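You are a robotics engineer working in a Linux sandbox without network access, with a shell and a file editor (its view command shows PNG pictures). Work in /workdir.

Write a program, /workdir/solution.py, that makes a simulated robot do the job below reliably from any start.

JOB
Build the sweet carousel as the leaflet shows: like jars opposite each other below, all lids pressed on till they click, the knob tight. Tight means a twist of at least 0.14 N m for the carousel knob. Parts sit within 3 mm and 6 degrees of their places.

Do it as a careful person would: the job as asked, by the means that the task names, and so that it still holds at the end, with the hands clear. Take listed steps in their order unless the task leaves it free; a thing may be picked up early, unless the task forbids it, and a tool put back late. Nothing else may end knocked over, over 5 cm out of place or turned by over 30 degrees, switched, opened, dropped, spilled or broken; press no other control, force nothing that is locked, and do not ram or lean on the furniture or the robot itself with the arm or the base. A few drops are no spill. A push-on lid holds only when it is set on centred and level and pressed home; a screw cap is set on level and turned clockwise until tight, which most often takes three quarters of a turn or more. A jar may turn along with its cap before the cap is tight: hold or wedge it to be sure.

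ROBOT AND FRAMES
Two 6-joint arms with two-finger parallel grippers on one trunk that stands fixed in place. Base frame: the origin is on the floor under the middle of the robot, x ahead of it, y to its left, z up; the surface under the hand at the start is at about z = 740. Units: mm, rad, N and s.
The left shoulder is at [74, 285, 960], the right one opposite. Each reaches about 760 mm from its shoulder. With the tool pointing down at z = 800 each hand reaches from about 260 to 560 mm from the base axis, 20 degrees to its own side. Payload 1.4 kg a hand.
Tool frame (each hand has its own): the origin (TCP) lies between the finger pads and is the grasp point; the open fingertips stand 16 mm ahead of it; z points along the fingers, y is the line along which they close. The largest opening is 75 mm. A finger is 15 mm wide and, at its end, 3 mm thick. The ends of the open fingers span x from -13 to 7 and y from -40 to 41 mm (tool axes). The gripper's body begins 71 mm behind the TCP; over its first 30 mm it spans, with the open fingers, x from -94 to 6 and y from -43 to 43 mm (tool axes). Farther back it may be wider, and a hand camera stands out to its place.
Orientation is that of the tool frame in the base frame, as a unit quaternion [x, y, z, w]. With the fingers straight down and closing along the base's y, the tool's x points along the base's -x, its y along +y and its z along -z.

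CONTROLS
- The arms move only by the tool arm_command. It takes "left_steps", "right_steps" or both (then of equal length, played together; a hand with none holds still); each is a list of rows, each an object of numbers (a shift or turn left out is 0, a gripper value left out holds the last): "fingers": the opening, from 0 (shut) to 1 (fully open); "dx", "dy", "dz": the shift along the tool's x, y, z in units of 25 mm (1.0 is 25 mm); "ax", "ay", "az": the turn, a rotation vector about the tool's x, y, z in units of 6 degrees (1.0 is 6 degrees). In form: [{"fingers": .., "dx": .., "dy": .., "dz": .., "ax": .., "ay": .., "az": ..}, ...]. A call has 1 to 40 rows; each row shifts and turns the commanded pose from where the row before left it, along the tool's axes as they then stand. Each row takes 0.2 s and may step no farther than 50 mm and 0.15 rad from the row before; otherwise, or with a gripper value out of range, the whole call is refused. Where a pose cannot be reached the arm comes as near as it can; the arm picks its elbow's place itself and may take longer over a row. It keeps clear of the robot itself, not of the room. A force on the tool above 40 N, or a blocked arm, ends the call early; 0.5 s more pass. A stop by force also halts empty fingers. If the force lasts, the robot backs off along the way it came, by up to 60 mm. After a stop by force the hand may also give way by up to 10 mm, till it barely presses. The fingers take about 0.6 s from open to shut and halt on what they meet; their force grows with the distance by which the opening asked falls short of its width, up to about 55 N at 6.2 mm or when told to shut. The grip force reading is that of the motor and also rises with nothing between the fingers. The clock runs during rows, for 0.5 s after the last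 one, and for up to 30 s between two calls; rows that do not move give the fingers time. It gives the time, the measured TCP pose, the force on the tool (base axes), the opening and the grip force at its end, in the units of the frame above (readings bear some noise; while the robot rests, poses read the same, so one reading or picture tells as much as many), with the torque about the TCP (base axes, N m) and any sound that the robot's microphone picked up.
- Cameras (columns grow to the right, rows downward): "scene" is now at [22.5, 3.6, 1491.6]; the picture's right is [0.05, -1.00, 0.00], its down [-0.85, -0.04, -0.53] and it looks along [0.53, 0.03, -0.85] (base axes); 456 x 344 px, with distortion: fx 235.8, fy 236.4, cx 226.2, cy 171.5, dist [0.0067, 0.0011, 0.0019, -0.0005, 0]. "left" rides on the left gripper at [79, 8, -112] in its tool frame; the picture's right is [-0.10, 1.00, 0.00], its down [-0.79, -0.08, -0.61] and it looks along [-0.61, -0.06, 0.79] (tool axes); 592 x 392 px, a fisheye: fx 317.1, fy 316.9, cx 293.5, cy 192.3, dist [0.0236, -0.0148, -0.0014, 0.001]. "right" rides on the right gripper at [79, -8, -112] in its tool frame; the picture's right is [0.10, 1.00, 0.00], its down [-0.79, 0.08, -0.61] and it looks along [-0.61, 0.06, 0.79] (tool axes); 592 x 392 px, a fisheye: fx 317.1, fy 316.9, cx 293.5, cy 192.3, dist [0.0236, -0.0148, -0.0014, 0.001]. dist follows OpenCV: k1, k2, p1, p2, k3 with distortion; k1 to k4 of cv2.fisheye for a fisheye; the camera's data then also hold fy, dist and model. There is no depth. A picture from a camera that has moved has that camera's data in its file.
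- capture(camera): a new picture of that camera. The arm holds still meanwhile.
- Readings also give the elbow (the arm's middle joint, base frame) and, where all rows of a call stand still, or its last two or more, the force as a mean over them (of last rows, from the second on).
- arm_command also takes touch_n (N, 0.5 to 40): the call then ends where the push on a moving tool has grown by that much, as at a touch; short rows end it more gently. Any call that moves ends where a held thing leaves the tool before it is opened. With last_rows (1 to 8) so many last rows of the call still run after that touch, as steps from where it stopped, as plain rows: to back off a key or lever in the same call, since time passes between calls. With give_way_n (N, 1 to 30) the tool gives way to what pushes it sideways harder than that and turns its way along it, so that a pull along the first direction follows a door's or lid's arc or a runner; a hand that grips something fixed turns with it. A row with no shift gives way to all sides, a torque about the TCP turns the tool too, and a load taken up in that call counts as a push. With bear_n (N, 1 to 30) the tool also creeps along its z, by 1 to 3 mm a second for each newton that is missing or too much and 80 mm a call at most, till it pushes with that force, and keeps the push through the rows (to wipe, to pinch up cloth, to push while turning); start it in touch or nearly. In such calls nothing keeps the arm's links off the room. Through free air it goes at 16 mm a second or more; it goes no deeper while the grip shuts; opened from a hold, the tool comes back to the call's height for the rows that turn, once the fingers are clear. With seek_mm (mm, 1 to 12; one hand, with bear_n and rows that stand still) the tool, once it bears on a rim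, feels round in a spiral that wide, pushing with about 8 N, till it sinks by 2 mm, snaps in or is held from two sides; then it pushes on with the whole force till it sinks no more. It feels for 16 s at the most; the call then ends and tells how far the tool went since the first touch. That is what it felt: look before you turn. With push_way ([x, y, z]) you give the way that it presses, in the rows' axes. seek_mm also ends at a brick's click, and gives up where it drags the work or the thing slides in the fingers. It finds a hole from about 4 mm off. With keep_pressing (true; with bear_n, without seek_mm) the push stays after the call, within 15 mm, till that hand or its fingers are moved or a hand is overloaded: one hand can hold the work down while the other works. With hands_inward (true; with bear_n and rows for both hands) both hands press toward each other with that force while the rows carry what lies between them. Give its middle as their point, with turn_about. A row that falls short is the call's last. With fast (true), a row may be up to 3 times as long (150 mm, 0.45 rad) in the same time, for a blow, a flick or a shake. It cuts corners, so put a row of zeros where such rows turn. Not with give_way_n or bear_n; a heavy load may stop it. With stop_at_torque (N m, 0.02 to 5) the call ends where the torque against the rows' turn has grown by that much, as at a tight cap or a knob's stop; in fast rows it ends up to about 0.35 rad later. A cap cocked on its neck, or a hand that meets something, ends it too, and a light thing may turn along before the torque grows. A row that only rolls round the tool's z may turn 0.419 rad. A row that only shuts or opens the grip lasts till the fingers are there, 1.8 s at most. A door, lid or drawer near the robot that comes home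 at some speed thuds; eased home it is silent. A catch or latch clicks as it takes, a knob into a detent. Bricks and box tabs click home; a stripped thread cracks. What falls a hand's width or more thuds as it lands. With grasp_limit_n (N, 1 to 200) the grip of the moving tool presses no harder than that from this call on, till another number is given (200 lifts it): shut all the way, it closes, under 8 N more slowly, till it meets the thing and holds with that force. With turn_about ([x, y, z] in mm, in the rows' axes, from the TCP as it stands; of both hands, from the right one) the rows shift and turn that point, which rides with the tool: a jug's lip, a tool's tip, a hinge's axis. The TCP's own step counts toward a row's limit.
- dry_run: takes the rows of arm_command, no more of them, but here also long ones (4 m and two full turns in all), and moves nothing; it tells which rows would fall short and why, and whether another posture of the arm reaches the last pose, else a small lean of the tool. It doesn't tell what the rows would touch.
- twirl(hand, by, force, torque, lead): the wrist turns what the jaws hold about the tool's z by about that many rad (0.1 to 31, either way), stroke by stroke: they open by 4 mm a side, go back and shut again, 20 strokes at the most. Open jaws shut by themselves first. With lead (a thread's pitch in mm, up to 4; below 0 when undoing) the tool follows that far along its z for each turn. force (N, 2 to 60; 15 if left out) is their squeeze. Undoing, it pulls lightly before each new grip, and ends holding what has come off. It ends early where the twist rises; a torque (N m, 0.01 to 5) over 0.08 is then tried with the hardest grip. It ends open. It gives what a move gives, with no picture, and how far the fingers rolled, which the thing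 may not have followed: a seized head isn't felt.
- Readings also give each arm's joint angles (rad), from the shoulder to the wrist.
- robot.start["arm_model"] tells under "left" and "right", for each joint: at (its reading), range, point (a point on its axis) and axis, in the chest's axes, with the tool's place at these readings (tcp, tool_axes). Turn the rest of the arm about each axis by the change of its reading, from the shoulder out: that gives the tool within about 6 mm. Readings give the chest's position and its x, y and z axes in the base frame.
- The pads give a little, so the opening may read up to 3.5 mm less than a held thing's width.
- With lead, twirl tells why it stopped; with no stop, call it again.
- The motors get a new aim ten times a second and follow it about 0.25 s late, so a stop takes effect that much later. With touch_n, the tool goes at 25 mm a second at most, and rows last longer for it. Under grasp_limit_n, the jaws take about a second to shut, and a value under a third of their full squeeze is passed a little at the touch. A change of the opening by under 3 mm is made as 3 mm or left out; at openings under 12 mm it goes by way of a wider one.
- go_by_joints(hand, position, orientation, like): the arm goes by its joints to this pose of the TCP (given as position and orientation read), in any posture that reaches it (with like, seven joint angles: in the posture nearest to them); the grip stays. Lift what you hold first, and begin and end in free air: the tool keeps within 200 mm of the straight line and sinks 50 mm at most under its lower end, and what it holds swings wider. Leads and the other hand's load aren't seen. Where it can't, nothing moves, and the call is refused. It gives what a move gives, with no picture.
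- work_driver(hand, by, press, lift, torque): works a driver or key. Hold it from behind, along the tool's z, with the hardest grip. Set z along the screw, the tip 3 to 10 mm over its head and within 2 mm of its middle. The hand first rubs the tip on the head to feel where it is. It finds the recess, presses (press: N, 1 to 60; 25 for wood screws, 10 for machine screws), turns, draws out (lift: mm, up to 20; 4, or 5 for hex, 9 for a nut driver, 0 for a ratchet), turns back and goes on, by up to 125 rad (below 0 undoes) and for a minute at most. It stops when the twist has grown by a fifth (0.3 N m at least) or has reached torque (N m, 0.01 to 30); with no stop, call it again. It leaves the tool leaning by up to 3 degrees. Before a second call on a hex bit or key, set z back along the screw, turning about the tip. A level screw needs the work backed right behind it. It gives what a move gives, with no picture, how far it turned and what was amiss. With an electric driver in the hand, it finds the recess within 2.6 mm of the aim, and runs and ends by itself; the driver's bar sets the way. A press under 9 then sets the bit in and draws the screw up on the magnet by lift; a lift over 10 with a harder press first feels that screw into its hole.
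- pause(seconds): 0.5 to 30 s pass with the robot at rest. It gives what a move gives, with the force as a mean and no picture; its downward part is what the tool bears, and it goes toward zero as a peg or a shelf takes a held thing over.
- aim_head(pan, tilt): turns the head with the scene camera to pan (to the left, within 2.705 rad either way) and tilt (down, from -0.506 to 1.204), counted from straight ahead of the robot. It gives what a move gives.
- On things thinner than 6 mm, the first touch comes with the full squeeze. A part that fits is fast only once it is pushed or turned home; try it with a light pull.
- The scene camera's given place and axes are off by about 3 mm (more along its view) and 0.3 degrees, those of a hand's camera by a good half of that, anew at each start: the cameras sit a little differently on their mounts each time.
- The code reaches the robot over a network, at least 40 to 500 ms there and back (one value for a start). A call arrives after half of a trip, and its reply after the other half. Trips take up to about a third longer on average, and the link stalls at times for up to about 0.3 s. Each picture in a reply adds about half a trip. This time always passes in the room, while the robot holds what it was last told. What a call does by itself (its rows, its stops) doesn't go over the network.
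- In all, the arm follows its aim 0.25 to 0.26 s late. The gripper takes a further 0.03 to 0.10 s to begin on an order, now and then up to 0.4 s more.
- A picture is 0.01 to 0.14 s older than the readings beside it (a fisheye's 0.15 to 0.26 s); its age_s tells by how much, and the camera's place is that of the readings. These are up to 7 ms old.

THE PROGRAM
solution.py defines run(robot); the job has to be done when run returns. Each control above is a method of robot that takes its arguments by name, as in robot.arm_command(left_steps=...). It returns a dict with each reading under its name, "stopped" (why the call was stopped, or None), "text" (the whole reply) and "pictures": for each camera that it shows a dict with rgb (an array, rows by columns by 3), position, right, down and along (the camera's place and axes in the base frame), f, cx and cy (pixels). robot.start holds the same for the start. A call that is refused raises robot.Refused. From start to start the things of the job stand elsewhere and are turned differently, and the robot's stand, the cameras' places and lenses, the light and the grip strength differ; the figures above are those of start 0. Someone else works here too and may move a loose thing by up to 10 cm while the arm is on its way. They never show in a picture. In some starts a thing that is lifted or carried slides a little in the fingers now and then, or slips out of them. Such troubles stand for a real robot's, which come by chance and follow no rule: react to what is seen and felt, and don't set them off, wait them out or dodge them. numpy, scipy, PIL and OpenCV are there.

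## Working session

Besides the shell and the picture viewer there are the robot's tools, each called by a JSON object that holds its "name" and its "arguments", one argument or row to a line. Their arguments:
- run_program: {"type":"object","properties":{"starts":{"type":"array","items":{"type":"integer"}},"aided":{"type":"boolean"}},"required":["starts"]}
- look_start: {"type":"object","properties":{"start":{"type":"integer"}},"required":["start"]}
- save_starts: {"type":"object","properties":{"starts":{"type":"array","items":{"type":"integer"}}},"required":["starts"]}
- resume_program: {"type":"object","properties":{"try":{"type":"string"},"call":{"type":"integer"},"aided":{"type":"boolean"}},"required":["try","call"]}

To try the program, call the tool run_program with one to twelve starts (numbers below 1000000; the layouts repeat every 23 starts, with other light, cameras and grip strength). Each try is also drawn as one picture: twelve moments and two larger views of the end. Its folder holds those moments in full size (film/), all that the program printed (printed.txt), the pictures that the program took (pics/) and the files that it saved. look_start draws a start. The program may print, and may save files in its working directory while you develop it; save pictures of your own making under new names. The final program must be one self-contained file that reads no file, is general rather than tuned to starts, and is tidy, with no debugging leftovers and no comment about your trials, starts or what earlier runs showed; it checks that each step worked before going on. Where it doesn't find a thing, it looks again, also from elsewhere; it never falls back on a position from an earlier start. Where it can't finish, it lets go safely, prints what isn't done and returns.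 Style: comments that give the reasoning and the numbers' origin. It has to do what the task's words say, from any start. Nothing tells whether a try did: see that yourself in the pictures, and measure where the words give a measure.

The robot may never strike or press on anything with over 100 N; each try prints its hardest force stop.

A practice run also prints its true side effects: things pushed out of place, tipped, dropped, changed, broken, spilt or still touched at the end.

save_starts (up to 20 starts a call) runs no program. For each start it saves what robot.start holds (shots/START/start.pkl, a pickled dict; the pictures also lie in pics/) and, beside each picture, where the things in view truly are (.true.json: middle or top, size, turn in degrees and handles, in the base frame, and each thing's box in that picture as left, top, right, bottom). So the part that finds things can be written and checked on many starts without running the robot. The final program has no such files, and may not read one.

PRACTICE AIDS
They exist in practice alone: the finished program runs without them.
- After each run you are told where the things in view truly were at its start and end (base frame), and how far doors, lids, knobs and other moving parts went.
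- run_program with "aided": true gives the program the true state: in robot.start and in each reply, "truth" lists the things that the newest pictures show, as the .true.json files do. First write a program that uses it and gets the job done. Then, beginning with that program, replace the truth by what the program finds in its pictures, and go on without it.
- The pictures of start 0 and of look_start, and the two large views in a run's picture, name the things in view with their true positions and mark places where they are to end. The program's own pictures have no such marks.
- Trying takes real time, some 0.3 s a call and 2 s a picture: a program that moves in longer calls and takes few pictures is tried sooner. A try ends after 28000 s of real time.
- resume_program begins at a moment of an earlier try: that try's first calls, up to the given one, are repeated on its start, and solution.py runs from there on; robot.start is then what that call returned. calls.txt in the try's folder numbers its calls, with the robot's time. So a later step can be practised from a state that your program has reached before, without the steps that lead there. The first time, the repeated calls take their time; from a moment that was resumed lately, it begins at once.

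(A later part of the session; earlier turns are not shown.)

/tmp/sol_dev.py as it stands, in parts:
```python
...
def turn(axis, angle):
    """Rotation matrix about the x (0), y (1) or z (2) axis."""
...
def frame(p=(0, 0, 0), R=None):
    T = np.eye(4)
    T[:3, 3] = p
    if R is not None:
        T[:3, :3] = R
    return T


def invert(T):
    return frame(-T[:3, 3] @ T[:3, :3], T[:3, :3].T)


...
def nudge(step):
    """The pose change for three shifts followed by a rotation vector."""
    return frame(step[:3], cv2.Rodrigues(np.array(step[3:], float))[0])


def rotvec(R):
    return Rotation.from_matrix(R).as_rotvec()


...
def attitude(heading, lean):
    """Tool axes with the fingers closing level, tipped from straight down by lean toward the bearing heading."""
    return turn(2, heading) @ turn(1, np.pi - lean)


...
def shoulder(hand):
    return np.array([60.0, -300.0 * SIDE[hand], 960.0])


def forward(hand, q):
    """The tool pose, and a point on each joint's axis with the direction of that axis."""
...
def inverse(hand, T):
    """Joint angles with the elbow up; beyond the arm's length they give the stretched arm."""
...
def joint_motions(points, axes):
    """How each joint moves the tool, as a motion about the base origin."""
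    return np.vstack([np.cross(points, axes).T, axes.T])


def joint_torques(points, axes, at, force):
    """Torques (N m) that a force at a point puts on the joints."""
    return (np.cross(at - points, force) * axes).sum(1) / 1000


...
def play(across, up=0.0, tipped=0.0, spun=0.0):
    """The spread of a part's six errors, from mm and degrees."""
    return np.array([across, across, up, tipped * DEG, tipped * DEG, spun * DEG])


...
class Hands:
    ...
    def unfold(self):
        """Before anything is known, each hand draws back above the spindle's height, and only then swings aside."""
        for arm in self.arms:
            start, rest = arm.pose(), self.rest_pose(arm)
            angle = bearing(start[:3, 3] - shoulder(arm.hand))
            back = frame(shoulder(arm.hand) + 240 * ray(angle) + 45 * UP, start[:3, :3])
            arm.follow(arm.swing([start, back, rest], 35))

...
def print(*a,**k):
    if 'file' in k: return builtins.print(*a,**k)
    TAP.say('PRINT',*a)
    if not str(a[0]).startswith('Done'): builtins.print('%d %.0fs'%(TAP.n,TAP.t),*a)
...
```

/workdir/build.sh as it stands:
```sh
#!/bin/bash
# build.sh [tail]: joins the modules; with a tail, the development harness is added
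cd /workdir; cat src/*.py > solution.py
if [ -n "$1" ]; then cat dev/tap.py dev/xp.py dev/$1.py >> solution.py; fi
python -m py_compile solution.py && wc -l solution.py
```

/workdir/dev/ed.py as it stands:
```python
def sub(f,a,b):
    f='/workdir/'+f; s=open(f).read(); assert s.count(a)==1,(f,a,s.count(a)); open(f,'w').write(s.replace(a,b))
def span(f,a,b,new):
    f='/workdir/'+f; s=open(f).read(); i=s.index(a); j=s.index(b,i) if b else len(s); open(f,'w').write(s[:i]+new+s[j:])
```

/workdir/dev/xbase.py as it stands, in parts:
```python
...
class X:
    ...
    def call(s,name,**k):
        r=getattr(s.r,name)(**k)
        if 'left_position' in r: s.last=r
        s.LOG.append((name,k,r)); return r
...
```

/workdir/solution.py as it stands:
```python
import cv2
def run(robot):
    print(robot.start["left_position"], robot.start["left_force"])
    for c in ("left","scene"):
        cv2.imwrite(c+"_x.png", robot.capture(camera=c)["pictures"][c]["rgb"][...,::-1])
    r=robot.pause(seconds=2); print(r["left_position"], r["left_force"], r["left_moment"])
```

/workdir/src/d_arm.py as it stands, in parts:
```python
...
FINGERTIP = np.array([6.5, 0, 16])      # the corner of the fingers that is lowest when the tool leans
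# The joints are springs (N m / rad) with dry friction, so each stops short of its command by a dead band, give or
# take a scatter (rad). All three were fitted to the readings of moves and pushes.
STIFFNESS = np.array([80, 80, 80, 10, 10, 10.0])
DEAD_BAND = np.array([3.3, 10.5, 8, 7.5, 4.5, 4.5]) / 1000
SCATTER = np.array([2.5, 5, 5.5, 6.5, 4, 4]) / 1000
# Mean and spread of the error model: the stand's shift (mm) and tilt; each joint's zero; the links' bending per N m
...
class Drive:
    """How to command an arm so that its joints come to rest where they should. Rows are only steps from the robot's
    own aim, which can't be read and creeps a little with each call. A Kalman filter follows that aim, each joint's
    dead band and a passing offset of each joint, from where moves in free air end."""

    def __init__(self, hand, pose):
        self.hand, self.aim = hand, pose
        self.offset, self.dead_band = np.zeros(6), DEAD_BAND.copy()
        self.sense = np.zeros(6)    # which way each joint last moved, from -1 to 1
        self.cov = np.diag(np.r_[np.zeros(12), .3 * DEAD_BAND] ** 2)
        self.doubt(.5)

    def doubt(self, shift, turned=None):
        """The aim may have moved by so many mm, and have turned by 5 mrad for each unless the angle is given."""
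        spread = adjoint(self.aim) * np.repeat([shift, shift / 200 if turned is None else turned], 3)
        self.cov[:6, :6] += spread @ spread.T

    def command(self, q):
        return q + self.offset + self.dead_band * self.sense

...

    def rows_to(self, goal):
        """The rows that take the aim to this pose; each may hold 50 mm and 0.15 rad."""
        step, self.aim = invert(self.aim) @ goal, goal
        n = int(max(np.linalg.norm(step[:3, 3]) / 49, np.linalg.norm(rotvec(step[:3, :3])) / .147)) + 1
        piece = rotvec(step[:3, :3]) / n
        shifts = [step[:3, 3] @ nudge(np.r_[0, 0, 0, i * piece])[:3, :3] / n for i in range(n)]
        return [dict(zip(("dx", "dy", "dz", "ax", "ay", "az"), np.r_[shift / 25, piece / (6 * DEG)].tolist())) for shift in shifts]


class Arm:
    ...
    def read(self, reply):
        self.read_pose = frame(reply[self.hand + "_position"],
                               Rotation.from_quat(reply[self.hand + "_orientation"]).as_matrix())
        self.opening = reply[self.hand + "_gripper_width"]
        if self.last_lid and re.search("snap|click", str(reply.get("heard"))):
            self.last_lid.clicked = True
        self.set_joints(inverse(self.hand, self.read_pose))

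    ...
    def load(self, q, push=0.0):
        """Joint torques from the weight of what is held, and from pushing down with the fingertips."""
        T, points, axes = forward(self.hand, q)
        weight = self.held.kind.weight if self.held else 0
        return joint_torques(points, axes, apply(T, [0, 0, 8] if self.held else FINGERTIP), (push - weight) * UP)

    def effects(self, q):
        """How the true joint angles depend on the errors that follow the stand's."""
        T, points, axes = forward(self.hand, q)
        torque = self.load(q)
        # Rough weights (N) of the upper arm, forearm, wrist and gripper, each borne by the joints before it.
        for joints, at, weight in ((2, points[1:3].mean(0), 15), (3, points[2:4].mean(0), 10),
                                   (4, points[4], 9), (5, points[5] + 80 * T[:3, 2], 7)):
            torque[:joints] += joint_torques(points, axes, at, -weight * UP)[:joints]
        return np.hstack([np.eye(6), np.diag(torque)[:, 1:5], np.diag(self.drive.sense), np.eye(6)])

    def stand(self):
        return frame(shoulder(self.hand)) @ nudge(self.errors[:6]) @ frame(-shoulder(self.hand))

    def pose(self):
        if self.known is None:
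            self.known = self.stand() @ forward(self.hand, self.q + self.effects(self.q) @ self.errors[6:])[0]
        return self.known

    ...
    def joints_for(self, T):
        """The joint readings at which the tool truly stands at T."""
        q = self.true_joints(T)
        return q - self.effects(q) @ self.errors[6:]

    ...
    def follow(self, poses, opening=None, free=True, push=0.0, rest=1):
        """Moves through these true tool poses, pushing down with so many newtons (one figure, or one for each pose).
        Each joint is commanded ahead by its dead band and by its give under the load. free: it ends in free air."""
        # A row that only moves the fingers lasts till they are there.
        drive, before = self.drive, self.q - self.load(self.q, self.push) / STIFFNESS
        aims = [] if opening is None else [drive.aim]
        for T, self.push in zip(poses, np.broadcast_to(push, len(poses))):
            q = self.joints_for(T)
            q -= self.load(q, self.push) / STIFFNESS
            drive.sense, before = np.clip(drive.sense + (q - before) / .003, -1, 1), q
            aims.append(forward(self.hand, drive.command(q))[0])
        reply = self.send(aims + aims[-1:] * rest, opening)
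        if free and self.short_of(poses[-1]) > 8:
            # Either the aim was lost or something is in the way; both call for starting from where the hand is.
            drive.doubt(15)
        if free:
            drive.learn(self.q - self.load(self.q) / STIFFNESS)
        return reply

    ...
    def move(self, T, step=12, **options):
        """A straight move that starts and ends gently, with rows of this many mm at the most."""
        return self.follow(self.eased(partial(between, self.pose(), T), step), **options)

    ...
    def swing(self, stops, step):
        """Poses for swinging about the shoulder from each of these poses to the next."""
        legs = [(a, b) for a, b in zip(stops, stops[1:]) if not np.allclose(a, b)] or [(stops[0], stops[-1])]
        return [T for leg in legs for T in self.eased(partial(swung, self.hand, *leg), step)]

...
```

```bash
cd /workdir; cat dev/t8.py; echo ------; cat dev/tap.py; echo ------; cat dev/xp.py; echo -----; cat tr.sh; cat dev/ed.py; ls runs | tail -20; ls dev
```

```text
def main(robot): whole(robot)
------


# ======== development harness
import pickle, io, os, time, traceback, sys
np.set_printoptions(suppress=True,precision=1,linewidth=220)
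NAME={"small jar lid":"blue lid","carousel knob":"knob",'carousel foot':'foot','nylon washer':'washer','large carousel tier':'large tier','small carousel tier':'small tier','lemon drop jar':'lemon jar','grape drop jar':'grape jar','mint drop jar':'mint jar','spindle sleeve':'sleeve','large jar lid':'white lid'}
class Tap:
    def __init__(s,r): s.r=r; s.start=r.start; s.Refused=r.Refused; s.LOG=[('start',None,r.start)]; s.n=0; s.truth=r.start.get('truth'); s.t=0; s.f=open('trace.txt','w')
    def say(s,*a): print(f'[{s.n} {s.t:.0f}s]',*a,file=s.f,flush=True)
    def __getattr__(s,name):
        def f(**k):
            r=getattr(s.r,name)(**k); s.n+=1; s.LOG.append((name,k,r)); s.t=r.get('time',s.t)
            if r.get('truth'): s.truth=r['truth']
            for l in r['text'].split('\n'):
                if name!='capture' and l and ('out of reach' in l or not l.startswith(('left','right','chest','head','time','stops so far'))): s.say('  TEXT',l[:400])
            return r
        return f
class Pk(pickle.Pickler):
    def persistent_id(s,o):
        if isinstance(o,Tap): return 'tap'
        if isinstance(o,type) and globals().get(o.__name__) is o and o.__module__==Tap.__module__: return o.__name__
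        if isinstance(o,Kind): return 'kind:'+[n for n in KINDS if KINDS[n] is o][0]
class Upk(pickle.Unpickler):
    def persistent_load(s,i): return TAP if i=='tap' else KINDS[i[5:]] if i.startswith('kind:') else globals()[i]
def checkpoint(b,tag):
    with open(f'ck_{tag}.pkl','wb') as f: Pk(f).dump((TAP.n,b))
    TAP.say('CHECKPOINT',tag)
def restore(path):
    n,b=Upk(open(path,'rb')).load(); TAP.n=n; return b
def short(p): return p.name[0]+p.name.split()[-1][0]+str([q for q in p.belief.owners if getattr(q,'name',0)==p.name].index(p))
_look=World.look
def look(s,camera):
    before={p:p.place() for p in s.parts}
    shot=_look(s,camera); im=cv2.resize(shot.image[...,::-1].astype(np.uint8),None,fx=1.5,fy=1.5,interpolation=cv2.INTER_CUBIC)
    for p,line in s.outlines(shot,[p for p in s.parts if p.sighting and not p.lost]).items():
        uv=shot.trace(p.pose(),line)[0]
        for u in uv[shot.shows(uv,p.parent is not shot.camera.parent)]: cv2.circle(im,tuple(np.round(((u+.5)*1.5-.5)*16).astype(int).tolist()),10,(255,255,0) if p.sighting.share else (0,0,255),-1,cv2.LINE_AA,4)
    cv2.imwrite(f'o{TAP.n:03d}.jpg',im if camera=='scene' else im[::-1,::-1])
    def jump(p): return 999 if p not in before else np.linalg.norm(p.place()-before[p])
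    TAP.say('  look',camera,' '.join('%s:%.1f/%d'%(short(p),p.sighting.share,p.sighting.surprise)+('*%d'%jump(p) if jump(p)>5 else '')+'!'*int(p.lost) for p in s.parts if p.sighting and (p.sighting.share<.6 or p.sighting.surprise>8 or isinstance(p.parent,Arm) or jump(p)>5)),'n',sum(s.seen(p) for p in s.parts))
    return shot
World.look=look
def true(name,near=None):
    c=[t for t in TAP.truth or [] if NAME.get(t['name'],t['name'])==name]
    if near is not None and c: c=[min(c,key=lambda t:np.linalg.norm(np.array(t['centre'])-near))]
    return [(t['centre'],t['foot_top_z'],t['tilt'],t['yaw']) for t in c]
def run(robot):
    global TAP
    TAP=Tap(robot)
    try: main(TAP)
    except Exception: traceback.print_exc(file=sys.stdout); traceback.print_exc(file=TAP.f)
    finally: pickle.dump(TAP.LOG,open('log.pkl','wb')); TAP.f.close()
------
def fmt(x):
    if isinstance(x,Part): return short(x)+str(x.place().round().astype(int))
    if isinstance(x,Arm): return x.hand
    if isinstance(x,Seat): return 'seat'+str(x.place().round().astype(int))
    if isinstance(x,float): return '%.0f'%(x/DEG)
    return str(x)
def logged(cls,name,after=None):
    f=getattr(cls,name)
    def g(s,*a,**k):
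        if not after: TAP.say(name,*map(fmt,a))
        try: return f(s,*a,**k)
        finally:
            if after: TAP.say('  '+name,*after(s,*a))
    setattr(cls,name,g)
for n in ('bring','turn_tier','press','hand_on','start_thread'): logged(Job,n)
logged(World,'lose'); logged(Job,'reach')
_cen=World.centred
def centred(s,p,seat):
    TAP.say('  in',(p.place()-seat.place())@turn(2,heading_of(p.parent.pose()))); _cen(s,p,seat)
World.centred=centred
def tru(p):
    t=true(p.name,p.place()+p.kind.solids[-1][2]/2*UP)
    if not t: return ''
    d=apply(p.pose(),[0,0,p.kind.solids[-1][2]/2])-t[0][0]
    return 'err%s t%s'%(d,t[0][2]) if np.linalg.norm(d)<25 else ''
logged(Job,'inspect',lambda s,arm,seat,_:(arm.held.place()-seat.place(),'sd %.2f'%(s.spread(arm.held,seat.host) if seat.host else 0),'tilt %.1f'%(tilt(arm.held.pose())/DEG),tru(arm.held),tru(seat.host) if seat.host else ''))
logged(Job,'lower',lambda s,arm,seat:(arm.held.place()-seat.place(),'hd %.0f'%(wrap(heading_of(arm.pose())-bearing(seat.place()-shoulder(arm.hand)))/DEG),'q3 %.2f'%arm.q[2]))
_settle=Part.settle
def settle(p,slack=0):
    if sys._getframe(1).f_code.co_name=='confirm': TAP.say('  fitted',short(p),p.local[:3,3]-p.seat.spot,'tilt %.1f'%(tilt(p.local)/DEG),'share %.2f'%p.sighting.share,tru(p))
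    _settle(p,slack)
Part.settle=settle
_spin=Part.spin_by
def spin_by(p,a,d):
    if p.parent: TAP.say('  spin',short(p),'%.0f'%(a/DEG))
    _spin(p,a,d)
Part.spin_by=spin_by
_follow=Arm.follow
def follow(a,poses,opening=None,free=True,push=0.0,rest=1):
    r=_follow(a,poses,opening,free,push,rest); c=sys._getframe(1).f_code.co_name
    if c=='lower': TAP.say('  wiggle',(a.pose()[:3,3]-poses[-1][:3,3])@turn(2,heading_of(a.pose())))
    if c=='turn_tier' or c=='press' and np.max(push)>5: TAP.say('  push %.0f'%np.ravel(push)[-1],a.pose()[:3,3]-poses[-1][:3,3],np.array(r[a.hand+'_force']))
    if c=='screw' and not free: TAP.say('  stroke %.2f'%r[a.hand+'_moment'][2],a.pose()[:3,3]-poses[-1][:3,3],'z %.1f'%TAP.job.world.named('knob')[0].local[2,3])
    return r
Arm.follow=follow
import builtins
def print(*a,**k):
    if 'file' in k: return builtins.print(*a,**k)
    TAP.say('PRINT',*a)
    if not str(a[0]).startswith('Done'): builtins.print('%d %.0fs'%(TAP.n,TAP.t),*a)
def whole(robot,resume=None,first=0,last=9):
    job=TAP.job=restore(resume) if resume else Job(robot); steps=list(enumerate(job.steps()))[first:last]
    try:
        if not resume:
            job.survey(); TAP.say('LAYOUT',[(p.name,p.place()[:2].round().tolist()) for p in job.world.parts]); checkpoint(job,'0')
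        for i,st in steps:
            job.persist(job.steps()[:i+1]); print('Done',st[0]); checkpoint(job,str(i+1))
    except (Trouble,robot.Refused) as t: print('GIVING UP',t)
    job.finish(); print('end')
-----
#!/bin/bash
# tr.sh run from to : compact trace
f=$(ls -d /workdir/runs/$1*)/trace.txt
awk -v a=${2:-0} -v b=${3:-9999} '{n=substr($1,2)+0} n>=a&&n<=b' $f | grep -v LAYOUT | grep -v 'look [a-z]*  n' | sed 's/  */ /g; s/\[ /[/g; s/ \]/]/g' | cut -c1-150
def sub(f,a,b):
    f='/workdir/'+f; s=open(f).read(); assert s.count(a)==1,(f,a,s.count(a)); open(f,'w').write(s.replace(a,b))
def span(f,a,b,new):
    f='/workdir/'+f; s=open(f).read(); i=s.index(a); j=s.index(b,i) if b else len(s); open(f,'w').write(s[:i]+new+s[j:])
038_start14
038_start16
038_start17
038_start18
038_start19
038_start20
038_start21
038_start22
038_start3
039_start11
039_start14
039_start20
039_start22
039_start28
039_start34
039_start37
039_start43
039_start44
039_start45
040_start20
an1.py
an2.py
an3.py
an4.py
an5.py
an6.py
an7.py
ba.py
band.py
band2.py
band3.py
easel.py
ed.py
kinfit.py
knob.py
lay.py
layouts.pkl
mock.py
moved.py
q.py
q2.py
replay.py
replay0.py
scenes.pkl
steady.py
steady2.py
t1.py
t10.py
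t11.py
t12.py
t13.py
t14.py
t15.py
t2.py
t3.py
t4.py
t5.py
t6.py
t7.py
t8.py
t9.py
t_servo.py
tap.py
vis0.py
x1.py
x2.py
x3.py
xbase.py
xp.py
```

```bash
cd /workdir; ls runs/040_start20; cat mont.py; cat dev/q.py; cat dev/q2.py; cat dev/band3.py | head -60
```

```text
calls.txt
film
film.png
left_x.png
pics
printed.txt
scene_x.png
solution.py
import sys, cv2, numpy as np
# mont.py out cols scale files...
out=sys.argv[1]; cols=int(sys.argv[2]); s=float(sys.argv[3])
ims=[]
for f in sys.argv[4:]:
    im=cv2.imread(f); im=cv2.resize(im,None,fx=s,fy=s,interpolation=cv2.INTER_CUBIC if s>1 else cv2.INTER_AREA)
    cv2.putText(im,f[-34:],(3,12),0,0.4,(0,255,255),1); ims.append(im)
h=max(i.shape[0] for i in ims); w=max(i.shape[1] for i in ims)
rows=(len(ims)+cols-1)//cols
M=np.zeros((rows*h,cols*w,3),np.uint8)
for k,i in enumerate(ims): M[k//cols*h:k//cols*h+i.shape[0],k%cols*w:k%cols*w+i.shape[1]]=i
cv2.imwrite(out,M)
# q.py run a b : per call the read pose, q3, the commanded step since the last call against the step made
import pickle,glob,sys
exec(''.join(open(f).read() for f in sorted(glob.glob('/workdir/src/*.py'))))
np.set_printoptions(suppress=True,precision=1,linewidth=200)
L=pickle.load(open(glob.glob(f'/workdir/runs/{sys.argv[1]}')[0]+'/log.pkl','rb'))
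a,b=int(sys.argv[2]),int(sys.argv[3])
P=lambda r,h:frame(r[h+'_position'],Rotation.from_quat(r[h+'_orientation']).as_matrix())
last={h:P(L[0][2],h) for h in SIDE}
for i,(n,k,r) in enumerate(L):
    if n=='arm_command':
        h='left' if 'left_steps' in k else 'right'; aim=last[h]
        for row in k[h+'_steps']: aim=aim@nudge(np.r_[[row.get(c,0)*25 for c in('dx','dy','dz')],[row.get(c,0)*6*DEG for c in('ax','ay','az')]])
        T=P(r,h)
        if a<=i<=b: print(i,h[0],len(k[h+'_steps']),T[:3,3],'lean %.1f'%(180-tilt(T)/DEG),'cmd-got',aim[:3,3]-T[:3,3],'q3 %.2f'%inverse(h,T)[2],r[h+'_joint angles'][3],'F',np.array(r[h+'_force']),'w',r[h+'_gripper_width'],'OOR' if 'out of reach' in r['text'] else '')
        last[h]=T
    elif a<=i<=b: print(i,n,*k.values())
import pickle,glob,sys
exec(''.join(open(f).read() for f in sorted(glob.glob('/workdir/src/*.py'))))
np.set_printoptions(suppress=True,precision=2,linewidth=200)
L=pickle.load(open(glob.glob(f'/workdir/runs/{sys.argv[1]}')[0]+'/log.pkl','rb'))
P=lambda r,h:frame(r[h+'_position'],Rotation.from_quat(r[h+'_orientation']).as_matrix())
last={h:P(L[0][2],h) for h in SIDE}; t=0
for i,(n,k,r) in enumerate(L):
    if n=='arm_command':
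        h='left' if 'left_steps' in k else 'right'; aim=last[h]; qs=[]
        for row in k[h+'_steps']: aim=aim@nudge(np.r_[[row.get(c,0)*25 for c in('dx','dy','dz')],[row.get(c,0)*6*DEG for c in('ax','ay','az')]]); qs.append(inverse(h,aim)[2])
        T=P(r,h); q=inverse(h,T); _,p,ax=forward(h,q)
        tau=joint_torques(p,ax,T[:3,3],np.array(r[h+'_force']))+ax@np.array(r[h+'_moment'])
        if i in map(int,sys.argv[2:]): print(i,len(qs),'dt %.1f'%(r['time']-t),'q',q,'tau',tau,'q3s',np.array(qs[-7:]))
        last[h]=T
    t=r.get('time',t)
from band2 import *
feat=lambda p:np.c_[np.diag(p['s']),np.diag(p['s']*abs(p['g']))[:,1:5]]
c,e=fit(feat,D)
def cart(d,c):
    r=d['y']-(d['b']['J']@feat(d['b'])-d['a']['J']@feat(d['a']))@c
    return r[:3]+np.cross(r[3:],d['b']['T'][:3,3])
for run in ('038','039'):
  for lo,hi in ((0,.5),(.5,.7),(.7,1),(1,1.4),(1.4,4)):
    R=np.array([cart(d,c) for d in D if lo<d['b']['q'][2]<=hi and d['run'][:3]==run]); print(run,lo,hi,len(R),np.percentile(abs(R[:,2]),[50,80,95]),np.percentile(np.hypot(R[:,0],R[:,1]),[50,80,95]))
for run in sorted({d['run'] for d in D})[-8:]:
    for h in ('left','right'):
        S=[d for d in D if d['run']==run and d['h']==h]
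        if len(S)>25: print(run,h[0],len(S),fit(lambda p:np.diag(feat(p)@c)/1000,S,False)[0].round(2)/100)
```

```bash
cd /workdir; ./tr.sh 039_start20 0 9999 | grep -n "PRINT\|reach\|bring\|hand_on\|lose" | tail -60; cat runs/039_start20/printed.txt
```

```text
113:[196 560s] bring right lj0[612 -223 740] 44 seat[518 26 786]
114:[196 560s] reach right lj0[612 -223 740] 44 15
123:[218 611s] bring right gj0[641 -141 740] 44 seat[461 97 787]
124:[218 611s] reach right gj0[641 -141 740] 44 15
133:[239 650s] reach right lj0[517 26 783] 56 59
139:[247 671s] bring right gj1[471 -45 740] 38 seat[480 43 790]
140:[247 671s] reach right gj1[471 -45 740] 38 46
149:[268 709s] reach left gj1[481 42 787] 50 8
156:[277 739s] bring right lj1[622 -40 740] 38 seat[484 40 790]
157:[277 739s] reach right lj1[622 -40 740] 38 39
165:[299 788s] PRINT Done the large jars
167:[299 788s] bring right wl2[534 -180 740] 38 seat[484 40 848]
168:[299 788s] reach right wl2[534 -180 740] 38 14
185:[329 844s] bring left wl0[365 -108 740] 38 seat[477 129 848]
186:[329 844s] reach left wl0[365 -108 740] 38 -53
209:[355 905s] reach left lj1[485 39 786] 50 10
216:[363 924s] bring right wl1[450 -208 740] 38 seat[483 43 848]
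217:[363 924s] reach right wl1[450 -208 740] 38 13
234:[387 977s] bring right wl3[514 -391 740] 38 seat[572 46 848]
235:[387 977s] reach right wl3[514 -391 740] 38 -18
244:[408 1020s] reach left gj0[483 42 786] 44 8
260:[426 1073s] PRINT Done the white lids
262:[426 1073s] bring left ss0[605 204 740] 53 seat[525 90 813]
263:[426 1073s] reach left ss0[605 204 740] 53 -41
275:[445 1109s] PRINT Done the sleeve
277:[445 1109s] bring left st0[428 266 740] 38 seat[525 90 888]
278:[445 1109s] reach left st0[428 266 740] 38 -5
280:[448 1114s] bring left st0[493 298 740] 44 seat[526 89 888]
281:[448 1114s] reach left st0[493 298 740] 44 -0
293:[467 1146s] PRINT Done the small tier
295:[467 1146s] bring left kk0[342 0 740] 38 seat[526 90 957]
296:[467 1146s] reach left kk0[342 0 740] 38 -33
329:[558 1463s] PRINT Done the knob
331:[558 1463s] bring right mj0[444 -329 740] 38 seat[476 72 891]
332:[558 1463s] reach right mj0[444 -329 740] 38 -4
341:[580 1511s] bring left mj2[383 123 740] 44 seat[535 142 891]
342:[580 1511s] reach left mj2[383 123 740] 44 -29
353:[600 1556s] reach left mj0[476 73 891] 56 -5
359:[608 1576s] bring right mj1[561 -315 740] 38 seat[486 54 892]
360:[608 1576s] reach right mj1[561 -315 740] 38 -2
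368:[624 1614s] PRINT Done the mint jars
370:[624 1614s] bring right bl1[395 -4 740] 38 seat[486 54 940]
371:[624 1614s] reach right bl1[395 -4 740] 38 41
381:[639 1642s] bring left bl2[370 -240 740] 44 seat[514 141 940]
382:[639 1642s] reach left bl2[370 -240 740] 44 -67
400:[667 1705s] reach left mj0[513 142 891] 50 -48
406:[675 1723s] bring left bl0[743 109 740] 72 seat[534 142 940]
407:[675 1723s] reach left bl0[743 109 740] 72 -47
410:[682 1740s] PRINT Trying again, as the left arm was stopped: stopped in row 7 (left hand): the force on the tool passed its limit at 40 N (the reading
412:[685 1747s] PRINT Trying again, as no arm can bring the blue lid to its place.
413:[685 1747s] bring left bl0[742 110 740] 72 seat[535 141 940]
414:[685 1747s] reach left bl0[742 110 740] 72 -47
417:[697 1774s] PRINT Trying again, as the fingers closed to 0 mm on the blue lid.
418:[697 1774s] bring left bl0[742 111 740] 72 seat[535 141 940]
419:[697 1774s] reach left bl0[742 111 740] 72 -47
421:[701 1782s] PRINT Trying again, as no arm can bring the blue lid to its place.
423:[703 1786s] PRINT Trying again, as no arm can bring the blue lid to its place.
425:[705 1789s] PRINT Trying again, as no arm can bring the blue lid to its place.
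427:[707 1792s] PRINT GIVING UP no arm can bring the blue lid to its place
428:[708 1800s] PRINT end
35 116s Trying again, as the left arm doesn't get where it is sent.
122 375s Trying again, as can't find the large tier.
682 1740s Trying again, as the left arm was stopped: stopped in row 7 (left hand): the force on the tool passed its limit at 40 N (the readings are from after the stop); the commanded pose is now the measured one.
685 1747s Trying again, as no arm can bring the blue lid to its place.
697 1774s Trying again, as the fingers closed to 0 mm on the blue lid.
701 1782s Trying again, as no arm can bring the blue lid to its place.
703 1786s Trying again, as no arm can bring the blue lid to its place.
705 1789s Trying again, as no arm can bring the blue lid to its place.
707 1792s GIVING UP no arm can bring the blue lid to its place
708 1800s end
```

```bash
cd /workdir; python dev/q.py 039_start20 674 708; python mont.py v/a.png 2 1 runs/040_start20/left_x.png runs/040_start20/scene_x.png runs/039_start20/o678.jpg runs/039_start20/o680.jpg 2>&1 | tail -1; ls runs/039_start20/o6[7-9]*.jpg
```

```text
674 l 6 [419.   59.9 989.2] lean 52.5 cmd-got [-4.8  4.6  5.2] q3 1.91 1.906 F [ 2.1 -0.2 -0.2] w 60.2 
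675 capture left
676 l 23 [531.7 332.8 861.5] lean 58.3 cmd-got [ 3.5  0.2 -6.9] q3 1.92 1.92 F [-2.2 -1.1  0.5] w 60.2 
677 capture left
678 l 20 [726.7 120.1 800.1] lean 59.1 cmd-got [-0.1 -3.5  2. ] q3 0.55 0.569 F [-7.1  1.8  1.9] w 60.2 
679 capture left
680 pause 0.5
681 capture left
682 l 9 [726.4 120.5 773. ] lean 58.4 cmd-got [8.7 3.9 5.9] q3 0.47 0.489 F [-4.3  0.6 -1.1] w 60.2 
683 l 15 [629.2 275.1 939.4] lean 39.9 cmd-got [ -0.5   5.3 -19.8] q3 0.69 0.693 F [1.2 1.7 0.7] w 75.0 
684 l 5 [628.1 277.7 917.4] lean 37.7 cmd-got [ 0.2  1.  -1. ] q3 0.64 0.639 F [-6.5 -0.8 -1.5] w 75.0 
685 capture left
686 l 15 [533.4 334.9 860.8] lean 58.3 cmd-got [ 2.3 -3.2 10.4] q3 1.92 1.916 F [ 3.1  1.1 -1.3] w 60.2 
687 capture left
688 l 19 [724.5 121.6 799.2] lean 59.0 cmd-got [ 0.1 -3.7 -9.3] q3 0.61 0.62 F [-7.7  1.7  0.8] w 60.2 
689 capture left
690 pause 0.5
691 capture left
692 l 4 [732.2 124.3 786.3] lean 60.5 cmd-got [-1.2  5.6 -5.8] q3 0.57 0.578 F [-6.7  0.6  1.1] w 60.2 
693 l 4 [727.9 128.2 804.6] lean 59.4 cmd-got [ 2.5 -3.1 15.2] q3 0.60 0.609 F [-7.2  0.3  0.3] w 60.2 
694 l 5 [728.1 124.1 780.2] lean 60.1 cmd-got [ -5.8  -2.7 -17.2] q3 0.61 0.613 F [-3.   0.6  0.4] w 60.2 
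695 l 2 [728.5 123.1 774. ] lean 60.2 cmd-got [-0.4  1.   6.2] q3 0.60 0.607 F [ 7.1 -1.  -0.2] w 0.3 
696 l 2 [727.1 122.9 773.3] lean 60.0 cmd-got [1.4 0.2 0.7] q3 0.61 0.618 F [-2.1  1.   0.2] w 60.5 
697 l 9 [698.4 159.9 817. ] lean 60.1 cmd-got [1.9 2.9 9.7] q3 1.05 1.056 F [ 4.8 -0.3 -1.3] w 60.5 
698 l 15 [532.3 333.8 862.4] lean 58.4 cmd-got [-1.8 -1.4 -1.9] q3 1.91 1.916 F [ 2.   0.1 -1.3] w 60.5 
699 capture left
700 l 10 [616.  293.3 875.1] lean 49.4 cmd-got [  1.1  -1.7 -10.3] q3 1.19 1.194 F [-7.1 -1.2  0.2] w 75.0 
701 capture left
702 l 5 [615.3 292.4 872.9] lean 49.4 cmd-got [-2.3  0.  -2.8] q3 1.19 1.197 F [-1.8 -0.2  1.2] w 75.0 
703 capture left
704 l 5 [615.9 292.8 872.5] lean 49.3 cmd-got [0.6 0.6 7. ] q3 1.20 1.201 F [3.5 0.8 0. ] w 75.0 
705 capture left
706 l 5 [614.4 293.3 872.8] lean 49.2 cmd-got [2.  1.1 8.6] q3 1.20 1.206 F [ 4.3  1.1 -0.8] w 75.0 
707 capture left
708 l 34 [ 146.2  534.1 1007. ] lean 4.7 cmd-got [-0.2 -1.3 -0.5] q3 1.70 1.696 F [1.4 2.  1.1] w 75.0 

runs/039_start20/o675.jpg
runs/039_start20/o677.jpg
runs/039_start20/o681.jpg
runs/039_start20/o685.jpg
runs/039_start20/o687.jpg
runs/039_start20/o691.jpg
runs/039_start20/o699.jpg
```

```bash
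cd /workdir; python mont.py v/a.png 2 0.8 runs/039_start20/o677.jpg runs/039_start20/o681.jpg runs/039_start20/o691.jpg runs/039_start20/o699.jpg; ./tr.sh 039_start20 674 708
```

```text
[675 1723s] spin st0 -0
[675 1723s] fitted mj0 [0.4 -0.5 0.2] tilt 0.5 share 0.95 err[1.2 -1.3 0.5] t0
[675 1723s] bring left bl0[743 109 740] 72 seat[534 142 940]
[675 1723s] reach left bl0[743 109 740] 72 -47
[681 1738s] look left lt0:0.0/0 bl0:1.0/1*7 lj1:0.0/1 n 1
[682 1740s] TEXT stopped in row 7 (left hand): the force on the tool passed its limit at 40 N (the readings are from after the stop); the commanded po
[682 1740s] PRINT Trying again, as the left arm was stopped: stopped in row 7 (left hand): the force on the tool passed its limit at 40 N (the reading
[685 1747s] look left ff0:0.0/0 bl0:1.0/1*9 gj0:0.9/12 n 14
[685 1747s] PRINT Trying again, as no arm can bring the blue lid to its place.
[685 1747s] bring left bl0[742 110 740] 72 seat[535 141 940]
[685 1747s] reach left bl0[742 110 740] 72 -47
[687 1753s] look left gj1:0.0/0 n 11
[691 1759s] look left lt0:0.0/0 bl0:0.5/12 lj1:0.0/1 n 1
[697 1774s] PRINT Trying again, as the fingers closed to 0 mm on the blue lid.
[697 1774s] bring left bl0[742 111 740] 72 seat[535 141 940]
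[697 1774s] reach left bl0[742 111 740] 72 -47
[699 1778s] look left bl0:1.0/4*17 wl1:0.6/0 gj1:0.0/0 n 11
[701 1782s] PRINT Trying again, as no arm can bring the blue lid to its place.
[703 1786s] look left mj2:0.0/0 n 14
[703 1786s] PRINT Trying again, as no arm can bring the blue lid to its place.
[705 1789s] look left ff0:0.5/0 n 15
[705 1789s] PRINT Trying again, as no arm can bring the blue lid to its place.
[707 1792s] look left ff0:0.5/0 n 15
[707 1792s] PRINT GIVING UP no arm can bring the blue lid to its place
[708 1800s] PRINT end
```

View /workdir/v/a.png

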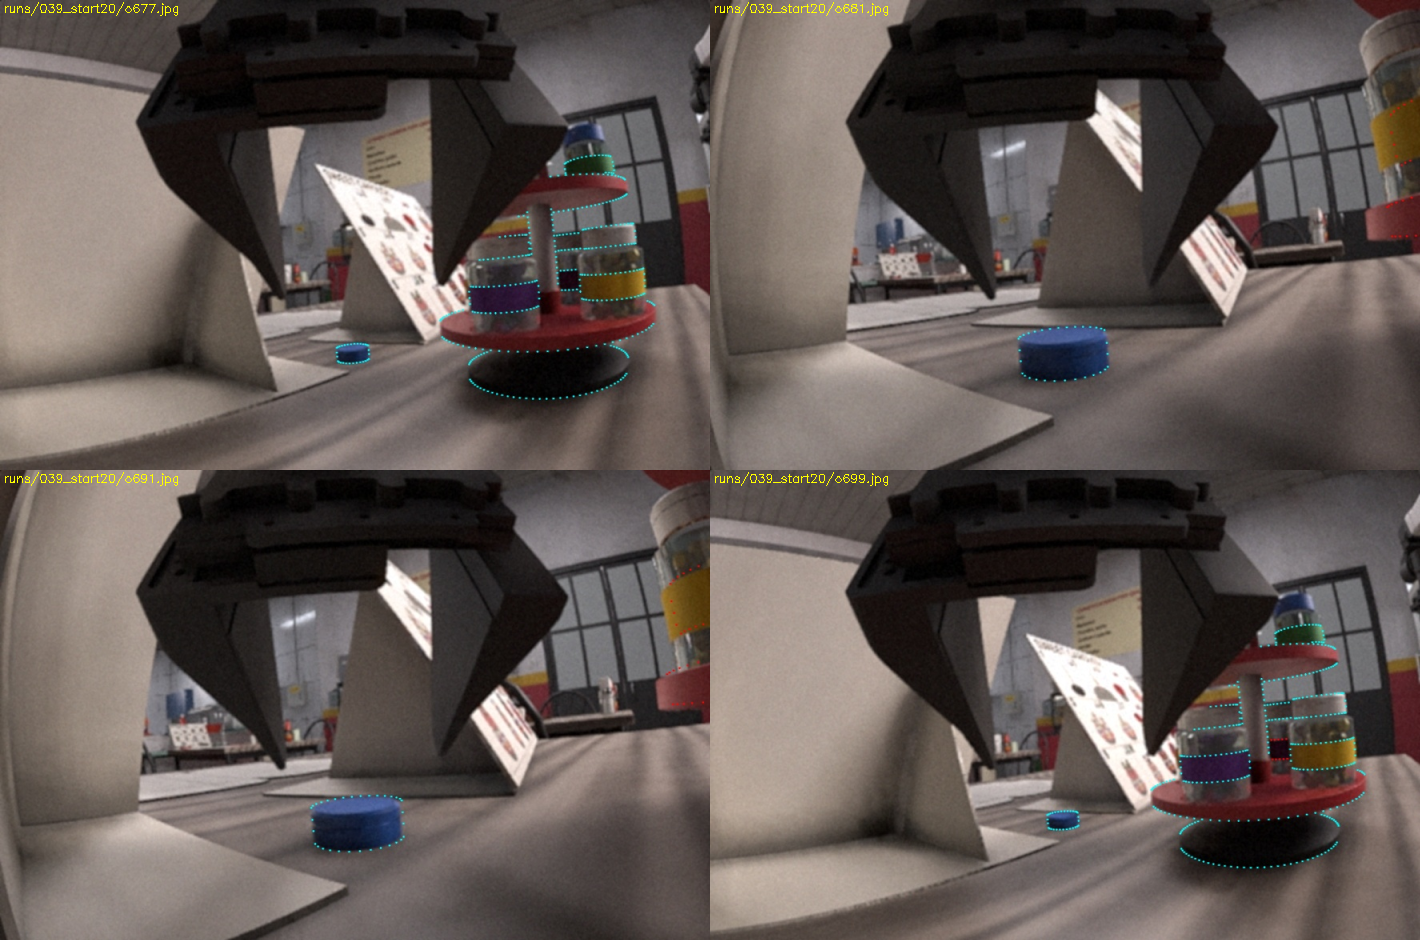

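```bash
cd /workdir; cp -r src dev/src_039; cat > /tmp/e1.py <<'EOF'
from ed import *
f='src/d_arm.py'
sub(f,'''# The joints are springs (N m / rad) with dry friction, so each stops short of its command by a dead band, give or
# take a scatter (rad). All three were fitted to the readings of moves and pushes.
STIFFNESS = np.array([80, 80, 80, 10, 10, 10.0])
DEAD_BAND = np.array([3.3, 10.5, 8, 7.5, 4.5, 4.5]) / 1000
''','''# The joints are springs (N m / rad) with dry friction, so each stops short of its command by a dead band (rad), which
# grows with each N m that the joint bears, give or take a scatter. All were fitted to readings of moves and pushes.
STIFFNESS = np.array([80, 80, 80, 10, 10, 10.0])
DEAD_BAND, DEAD_BAND_PER_NM = np.array([[3.4, .6, 4.2, 3.6, 2.8, 3.6], [0, 1.2, .5, 2.7, 19, 0]]) / 1000
''')
span(f,'    own aim, which can','    def doubt(self','''    own aim, which can't be read and creeps a little with each call. A Kalman filter follows that aim, a passing offset
    of each joint and its friction (as a share of the usual), from where moves in free air end."""

    def __init__(self, hand, pose):
        self.hand, self.aim = hand, pose
        self.offset, self.friction = np.zeros(6), np.ones(6)
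        self.sense = np.zeros(6)    # which way each joint last moved, from -1 to 1
        self.cov = np.zeros((18, 18))
        self.cov[12:, 12:] = .15 ** 2 * (1 + np.eye(6))
        self.doubt(.5)

''')
span(f,'    def command(self, q)','    def rows_to','''    def command(self, q, dead_band):
        return q + self.offset + self.friction * dead_band * self.sense

    def learn(self, q, dead_band):
        """The arm has come to rest in free air. q: the joint readings, less the joints' give under the load."""
        fade = np.repeat([1, .85, 1], 6)
        self.offset *= .85
        self.cov = self.cov * np.outer(fade, fade) + np.diag(np.repeat([0, .0015, 0], 6) ** 2)
        T, points, axes = forward(self.hand, self.command(q, dead_band))
        off, rates = T @ invert(self.aim), joint_motions(points, axes)
        mapping = np.hstack([np.eye(6), -rates, -rates * dead_band * self.sense])
        noise = rates * SCATTER ** 2 @ rates.T + np.diag(play(.1, .1) ** 2)
        gain = self.cov @ mapping.T @ np.linalg.inv(mapping @ self.cov @ mapping.T + noise)
        change = gain @ np.r_[off[:3, 3], rotvec(off[:3, :3])]
        self.cov -= gain @ mapping @ self.cov
        self.aim = nudge(change[:6]) @ self.aim
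        self.offset += change[6:12]
        self.friction = np.clip(self.friction + change[12:], .3, 2)

''')
span(f,'    def effects(self, q)','    def stand(self)','''    def burden(self, q):
        """Joint torques from the weight of the arm and of what it holds."""
        T, points, axes = forward(self.hand, q)
        torque = self.load(q)
        # Rough weights (N) of the upper arm, forearm, wrist and gripper, each borne by the joints before it.
        for joints, at, weight in ((2, points[1:3].mean(0), 15), (3, points[2:4].mean(0), 10),
                                   (4, points[4], 9), (5, points[5] + 80 * T[:3, 2], 7)):
            torque[:joints] += joint_torques(points, axes, at, -weight * UP)[:joints]
        return torque

    def dead_band(self, q):
        return DEAD_BAND + DEAD_BAND_PER_NM * abs(self.burden(q))

    def effects(self, q):
        """How the true joint angles depend on the errors that follow the stand's."""
        return np.hstack([np.eye(6), np.diag(self.burden(q))[:, 1:5], np.diag(self.drive.sense), np.eye(6)])

''')
sub(f,'drive.command(q))[0])\n        reply','drive.command(q, self.dead_band(q)))[0])\n        reply')
sub(f,'drive.learn(self.q - self.load(self.q) / STIFFNESS)','drive.learn(self.q - self.load(self.q) / STIFFNESS, self.dead_band(self.q))')
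EOF
PYTHONPATH=dev python /tmp/e1.py
cat > dev/t16.py <<'EOF'
def main(robot):
    job=TAP.job=Job(robot); job.unfold(); arm=job.arms[0]
    b=75*DEG
    def P(r,z,lean=58): return frame(np.r_[(shoulder(arm.hand)+r*ray(b))[:2],z],attitude(b,lean*DEG))
    def rep(tag,T):
        out=[((arm.pose()-T)[:3,3]@turn(2,b))[[0,2]]]
        for i in range(4):
            arm.read(robot.pause(seconds=.5)); out.append(((arm.pose()-T)[:3,3]@turn(2,b))[[0,2]])
        builtins.print(tag,'q3 %.2f/%.2f'%(arm.joints_for(T)[2],arm.q[2]),*out)
    arm.follow(arm.swing([arm.pose(),P(500,960)],32))
    for r in (660,690,705,715,722):
        T=P(r-100,960); arm.follow(arm.swing([arm.pose(),T],32))
        T=P(r,900); arm.follow(arm.swing([arm.pose(),T],32)); rep('out %d'%r,T)
        for z in (875,900,875):
            T=P(r,z); arm.move(T,free=False); rep('  z %d'%z,T)
EOF
./build.sh t16; python - <<'EOF'
import glob
exec(''.join(open(f).read() for f in sorted(glob.glob('/workdir/src/*.py'))))
b=75*DEG
for r in (660,690,705,715,722,730,740,750):
    print(r,[round(inverse('left',frame(np.r_[(shoulder('left')+r*ray(b))[:2],z],attitude(b,58*DEG)))[2],2) for z in (900,875,800,770)])
EOF
```

```text
2281 solution.py
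660 [np.float64(1.08), np.float64(1.13), np.float64(1.19), np.float64(1.18)]
690 [np.float64(0.73), np.float64(0.8), np.float64(0.89), np.float64(0.88)]
705 [np.float64(0.35), np.float64(0.53), np.float64(0.66), np.float64(0.65)]
715 [np.float64(0.24), np.float64(0.24), np.float64(0.4), np.float64(0.36)]
722 [np.float64(0.24), np.float64(0.24), np.float64(0.24), np.float64(0.24)]
730 [np.float64(0.24), np.float64(0.24), np.float64(0.24), np.float64(0.24)]
740 [np.float64(0.24), np.float64(0.24), np.float64(0.24), np.float64(0.24)]
750 [np.float64(0.24), np.float64(0.24), np.float64(0.24), np.float64(0.24)]
```

```bash
cd /workdir; sed -i 's/for r in (660,690,705,715,722)/for r in (660,690,700,707,712)/; s/P(r,900)/P(r,850)/; s/(875,900,875)/(825,850,825)/; s/b=75\*DEG/b=65*DEG/' dev/t16.py; ./build.sh t16
```

```text
2281 solution.py
```

{"name": "run_program", "arguments": {
  "starts": [20],
  "aided": true
}}

```text
start 20: the program ran to its end; ended at 171 s after 108 calls; force stops 0; side effects: none; picture: runs/041_start20/film.png
truly, at the start (base frame, mm): carousel foot middle [524.0, 93.0, 850.0], turned -92.0 degrees; nylon washer middle [399.0, 57.0, 744.0], turned 48.0 degrees; large carousel tier middle [555.0, 431.0, 755.0], turned -95.0 degrees; lemon drop jar middle [622.0, -36.0, 774.0], turned -107.0 degrees; grape drop jar middle [641.0, -137.0, 774.0], turned -92.0 degrees; lemon drop jar middle [612.0, -218.0, 774.0], turned -77.0 degrees; grape drop jar middle [470.0, -42.0, 774.0], turned 42.0 degrees; small carousel tier middle [425.0, 268.0, 770.0], turned -90.0 degrees; mint drop jar middle [382.0, 125.0, 768.0], turned -153.0 degrees; mint drop jar middle [562.0, -311.0, 768.0], turned 102.0 degrees; mint drop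 jar middle [445.0, -326.0, 768.0], turned -168.0 degrees; spindle sleeve middle [603.0, 207.0, 777.0], turned -148.0 degrees; large jar lid middle [450.0, -204.0, 747.0], turned -139.0 degrees; large jar lid middle [365.0, -106.0, 747.0], turned -65.0 degrees; large jar lid middle [535.0, -176.0, 747.0], turned -13.0 degrees; large jar lid middle [516.0, -387.0, 747.0], turned -103.0 degrees
truly, at the end (base frame, mm): carousel foot middle [524.0, 93.0, 850.0], turned -92.0 degrees; nylon washer middle [399.0, 57.0, 744.0], turned 48.0 degrees; large carousel tier middle [555.0, 431.0, 755.0], turned -95.0 degrees; lemon drop jar middle [622.0, -36.0, 774.0], turned -107.0 degrees; grape drop jar middle [641.0, -137.0, 774.0], turned -92.0 degrees; lemon drop jar middle [612.0, -218.0, 774.0], turned -77.0 degrees; grape drop jar middle [470.0, -42.0, 774.0], turned 42.0 degrees; small carousel tier middle [425.0, 268.0, 770.0], turned -90.0 degrees; mint drop jar middle [382.0, 125.0, 768.0], turned -153.0 degrees; mint drop jar middle [562.0, -311.0, 768.0], turned 102.0 degrees; mint drop jar middle [445.0, -326.0, 768.0], turned -168.0 degrees; spindle sleeve middle [603.0, 207.0, 777.0], turned -148.0 degrees; large jar lid middle [450.0, -204.0, 747.0], turned -139.0 degrees; large jar lid middle [365.0, -106.0, 747.0], turned -65.0 degrees; large jar lid middle [535.0, -176.0, 747.0], turned -13.0 degrees; large jar lid middle [516.0, -387.0, 747.0], turned -103.0 degrees
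out 660 q3 1.14/1.16 [-2.2  0.1] [-2.2  0.1] [-2.1  0.1] [-2.1  0.1] [-2.1  0.2]
  z 825 q3 1.16/1.14 [ 1.4 -2.4] [ 1.5 -2.3] [ 1.5 -2.3] [ 1.6 -2.3] [ 1.7 -2.2]
  z 850 q3 1.15/1.14 [1.5 2.1] [1.6 2.2] [1.6 2.2] [1.6 2.3] [1.6 2.4]
  z 825 q3 1.17/1.15 [ 1.8 -0.5] [ 1.7 -1. ] [ 1.6 -1.3] [ 1.6 -1.5] [ 1.5 -1.6]
out 690 q3 0.83/0.81 [ 0.2 -1.7] [ 0.2 -1.7] [ 0.3 -1.6] [ 0.3 -1.6] [ 0.4 -1.6]
  z 825 q3 0.86/0.86 [0.6 0.2] [0.6 0. ] [ 0.5 -0.2] [ 0.5 -0.2] [ 0.4 -0.4]
  z 850 q3 0.83/0.83 [ 0.4 -0.8] [ 0.5 -0.6] [ 0.6 -0.3] [ 0.6 -0.1] [0.7 0.2]
  z 825 q3 0.86/0.87 [-1.  -5.8] [-1.1 -6. ] [-1.1 -6.2] [-1.2 -6.3] [-1.1 -6.5]
out 700 q3 0.69/0.70 [-1.4 -3.7] [-1.4 -3.7] [-1.3 -3.6] [-1.3 -3.6] [-1.3 -3.6]
  z 825 q3 0.72/0.74 [-2.2 -2.3] [-2.2 -2.4] [-2.3 -2.6] [-2.3 -2.8] [-2.3 -2.9]
  z 850 q3 0.69/0.67 [1.6 6.5] [1.5 6.4] [1.5 6.6] [1.6 6.7] [1.6 6.8]
  z 825 q3 0.72/0.73 [-2.3 -8.1] [-2.3 -8.1] [-2.2 -8.1] [-2.2 -8.1] [-2.2 -8.1]
out 707 q3 0.55/0.55 [-1.3 -2.9] [-0.7 -1.6] [-0.6 -1.6] [-0.6 -1.5] [-0.5 -1.5]
  z 825 q3 0.60/0.58 [-0.2 -3.6] [-0.1 -3.4] [-0.1 -3.4] [-0.1 -3.4] [-0.  -3.5]
  z 850 q3 0.55/0.45 [ 5.8 22.9] [ 5.6 22.5] [ 5.6 22.5] [ 5.5 22.5] [ 5.5 22.5]
  z 825 q3 0.60/0.58 [ 0.9 -3.5] [ 0.8 -3.7] [ 0.7 -3.9] [ 0.7 -4. ] [ 0.4 -4.1]
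out 712 q3 0.39/0.38 [-1.8 -8.9] [ -2.2 -10.4] [ -2.1 -10.2] [ -2.1 -10.1] [-2.  -9.9]
  z 825 q3 0.47/0.39 [ 3.6 12.7] [ 3.6 12.7] [ 3.6 12.7] [ 3.6 12.7] [ 3.6 12.7]
  z 850 q3 0.39/0.24 [-0.7  4.8] [-0.   3.9] [-0.  4.] [-0.   4.1] [-0.1  4.3]
  z 825 q3 0.47/0.40 [ 4.5 15.9] [ 5.6 18.4] [ 5.7 18.4] [ 5.7 18.4] [ 5.7 18.4]
```

```bash
cd /workdir; ls runs/039_start45 | grep -v "^o[0-9]" | head -30; cat runs/039_start45/printed.txt; ./tr.sh 039_start45 0 9999 | grep -B8 -A6 -m1 "held thing"; cat runs/039_start11/printed.txt;  ./tr.sh 039_start11 0 9999 | grep -B8 -A6 -m1 "held thing"
```

```text
calls.txt
ck_0.pkl
ck_1.pkl
ck_2.pkl
film
film.png
log.pkl
pics
printed.txt
solution.py
trace.txt
73 211s Trying again, as the right arm was stopped: stopped in row 11 (right hand): the held thing left the tool; the commanded pose is now the measured one.
110 321s Trying again, as can't find the lemon jar.
145 422s Trying again, as can't find the lemon jar.
180 523s Trying again, as can't find the lemon jar.
215 624s Trying again, as can't find the lemon jar.
250 725s GIVING UP can't find the lemon jar
250 725s end
[60 169s] PRINT Done the large tier
[60 169s] CHECKPOINT 2
[60 169s] bring right gj0[545 -185 740] 38 seat[457 120 786]
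[60 169s] reach right gj0[545 -185 740] 38 20
[63 187s] look right gj0:1.0/0*50 mj0:1.0/0*45 n 10
[64 187s] look scene lt0:0.7/11 n 17
[64 187s] bring right lj0[551 -89 740] 38 seat[450 122 786]
[64 187s] reach right lj0[551 -89 740] 38 23
[72 210s] TEXT stopped in row 11 (right hand): the held thing left the tool; the commanded pose is now the measured one
[72 210s] lower [31.2 -64.5 75.1] hd -7 q3 1.34
[73 211s] PRINT Trying again, as the right arm was stopped: stopped in row 11 (right hand): the held thing left the tool; the commanded pose is now th
[74 212s] lose lj0[480 57 861]
[75 212s] look scene lj1:0.9/2*11 mj1:0.0/1 n 14
[78 230s] look left mj1:1.0/0*6 n 11
[82 242s] look scene mj1:0.5/0 n 17
155 394s Trying again, as the left arm was stopped: stopped in row 6 (left hand): the held thing left the tool; the commanded pose is now the measured one.
349 826s Trying again, as the left arm was stopped: stopped in row 5 (left hand): the held thing left the tool; the commanded pose is now the measured one.
409 993s Trying again, as can't find the knob.
472 1190s Trying again, as can't find the knob.
532 1362s Trying again, as can't find the knob.
574 1506s Trying again, as can't find the knob.
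614 1624s GIVING UP can't find the knob
614 1624s end
[140 355s] reach left lj0[339 481 787] 44 14
[145 370s] push 0 [-3.4 1.4 2.6] [-2.9 0.8 1.1]
[145 370s] spin lt0 -240
[148 374s] spin lt0 -5
[148 374s] look left lj0:1.0/0*5 n 8
[148 374s] fitted lj0 [0.2 -0.3 0.] tilt 0.1 share 0.99 err[0.2 0.5 0.4] t2
[148 374s] bring left gj0[660 114 740] 38 seat[343 452 789]
[148 374s] reach left gj0[660 114 740] 38 -17
[155 394s] TEXT stopped in row 6 (left hand): the held thing left the tool; the commanded pose is now the measured one
[155 394s] PRINT Trying again, as the left arm was stopped: stopped in row 6 (left hand): the held thing left the tool; the commanded pose is now the 
[156 395s] lose gj0[652 117 799]
[159 399s] bring left gj0[650 118 740] 44 seat[343 452 789]
[159 399s] reach left gj0[650 118 740] 44 -17
[168 423s] look left gj0:1.0/0 n 10
[168 423s] inspect [-2.3 -1.5 36.4] sd 0.42 tilt 0.9 err[0.8 1.1 -0.4] t1 err[0.7 0.1 0.5] t2
```

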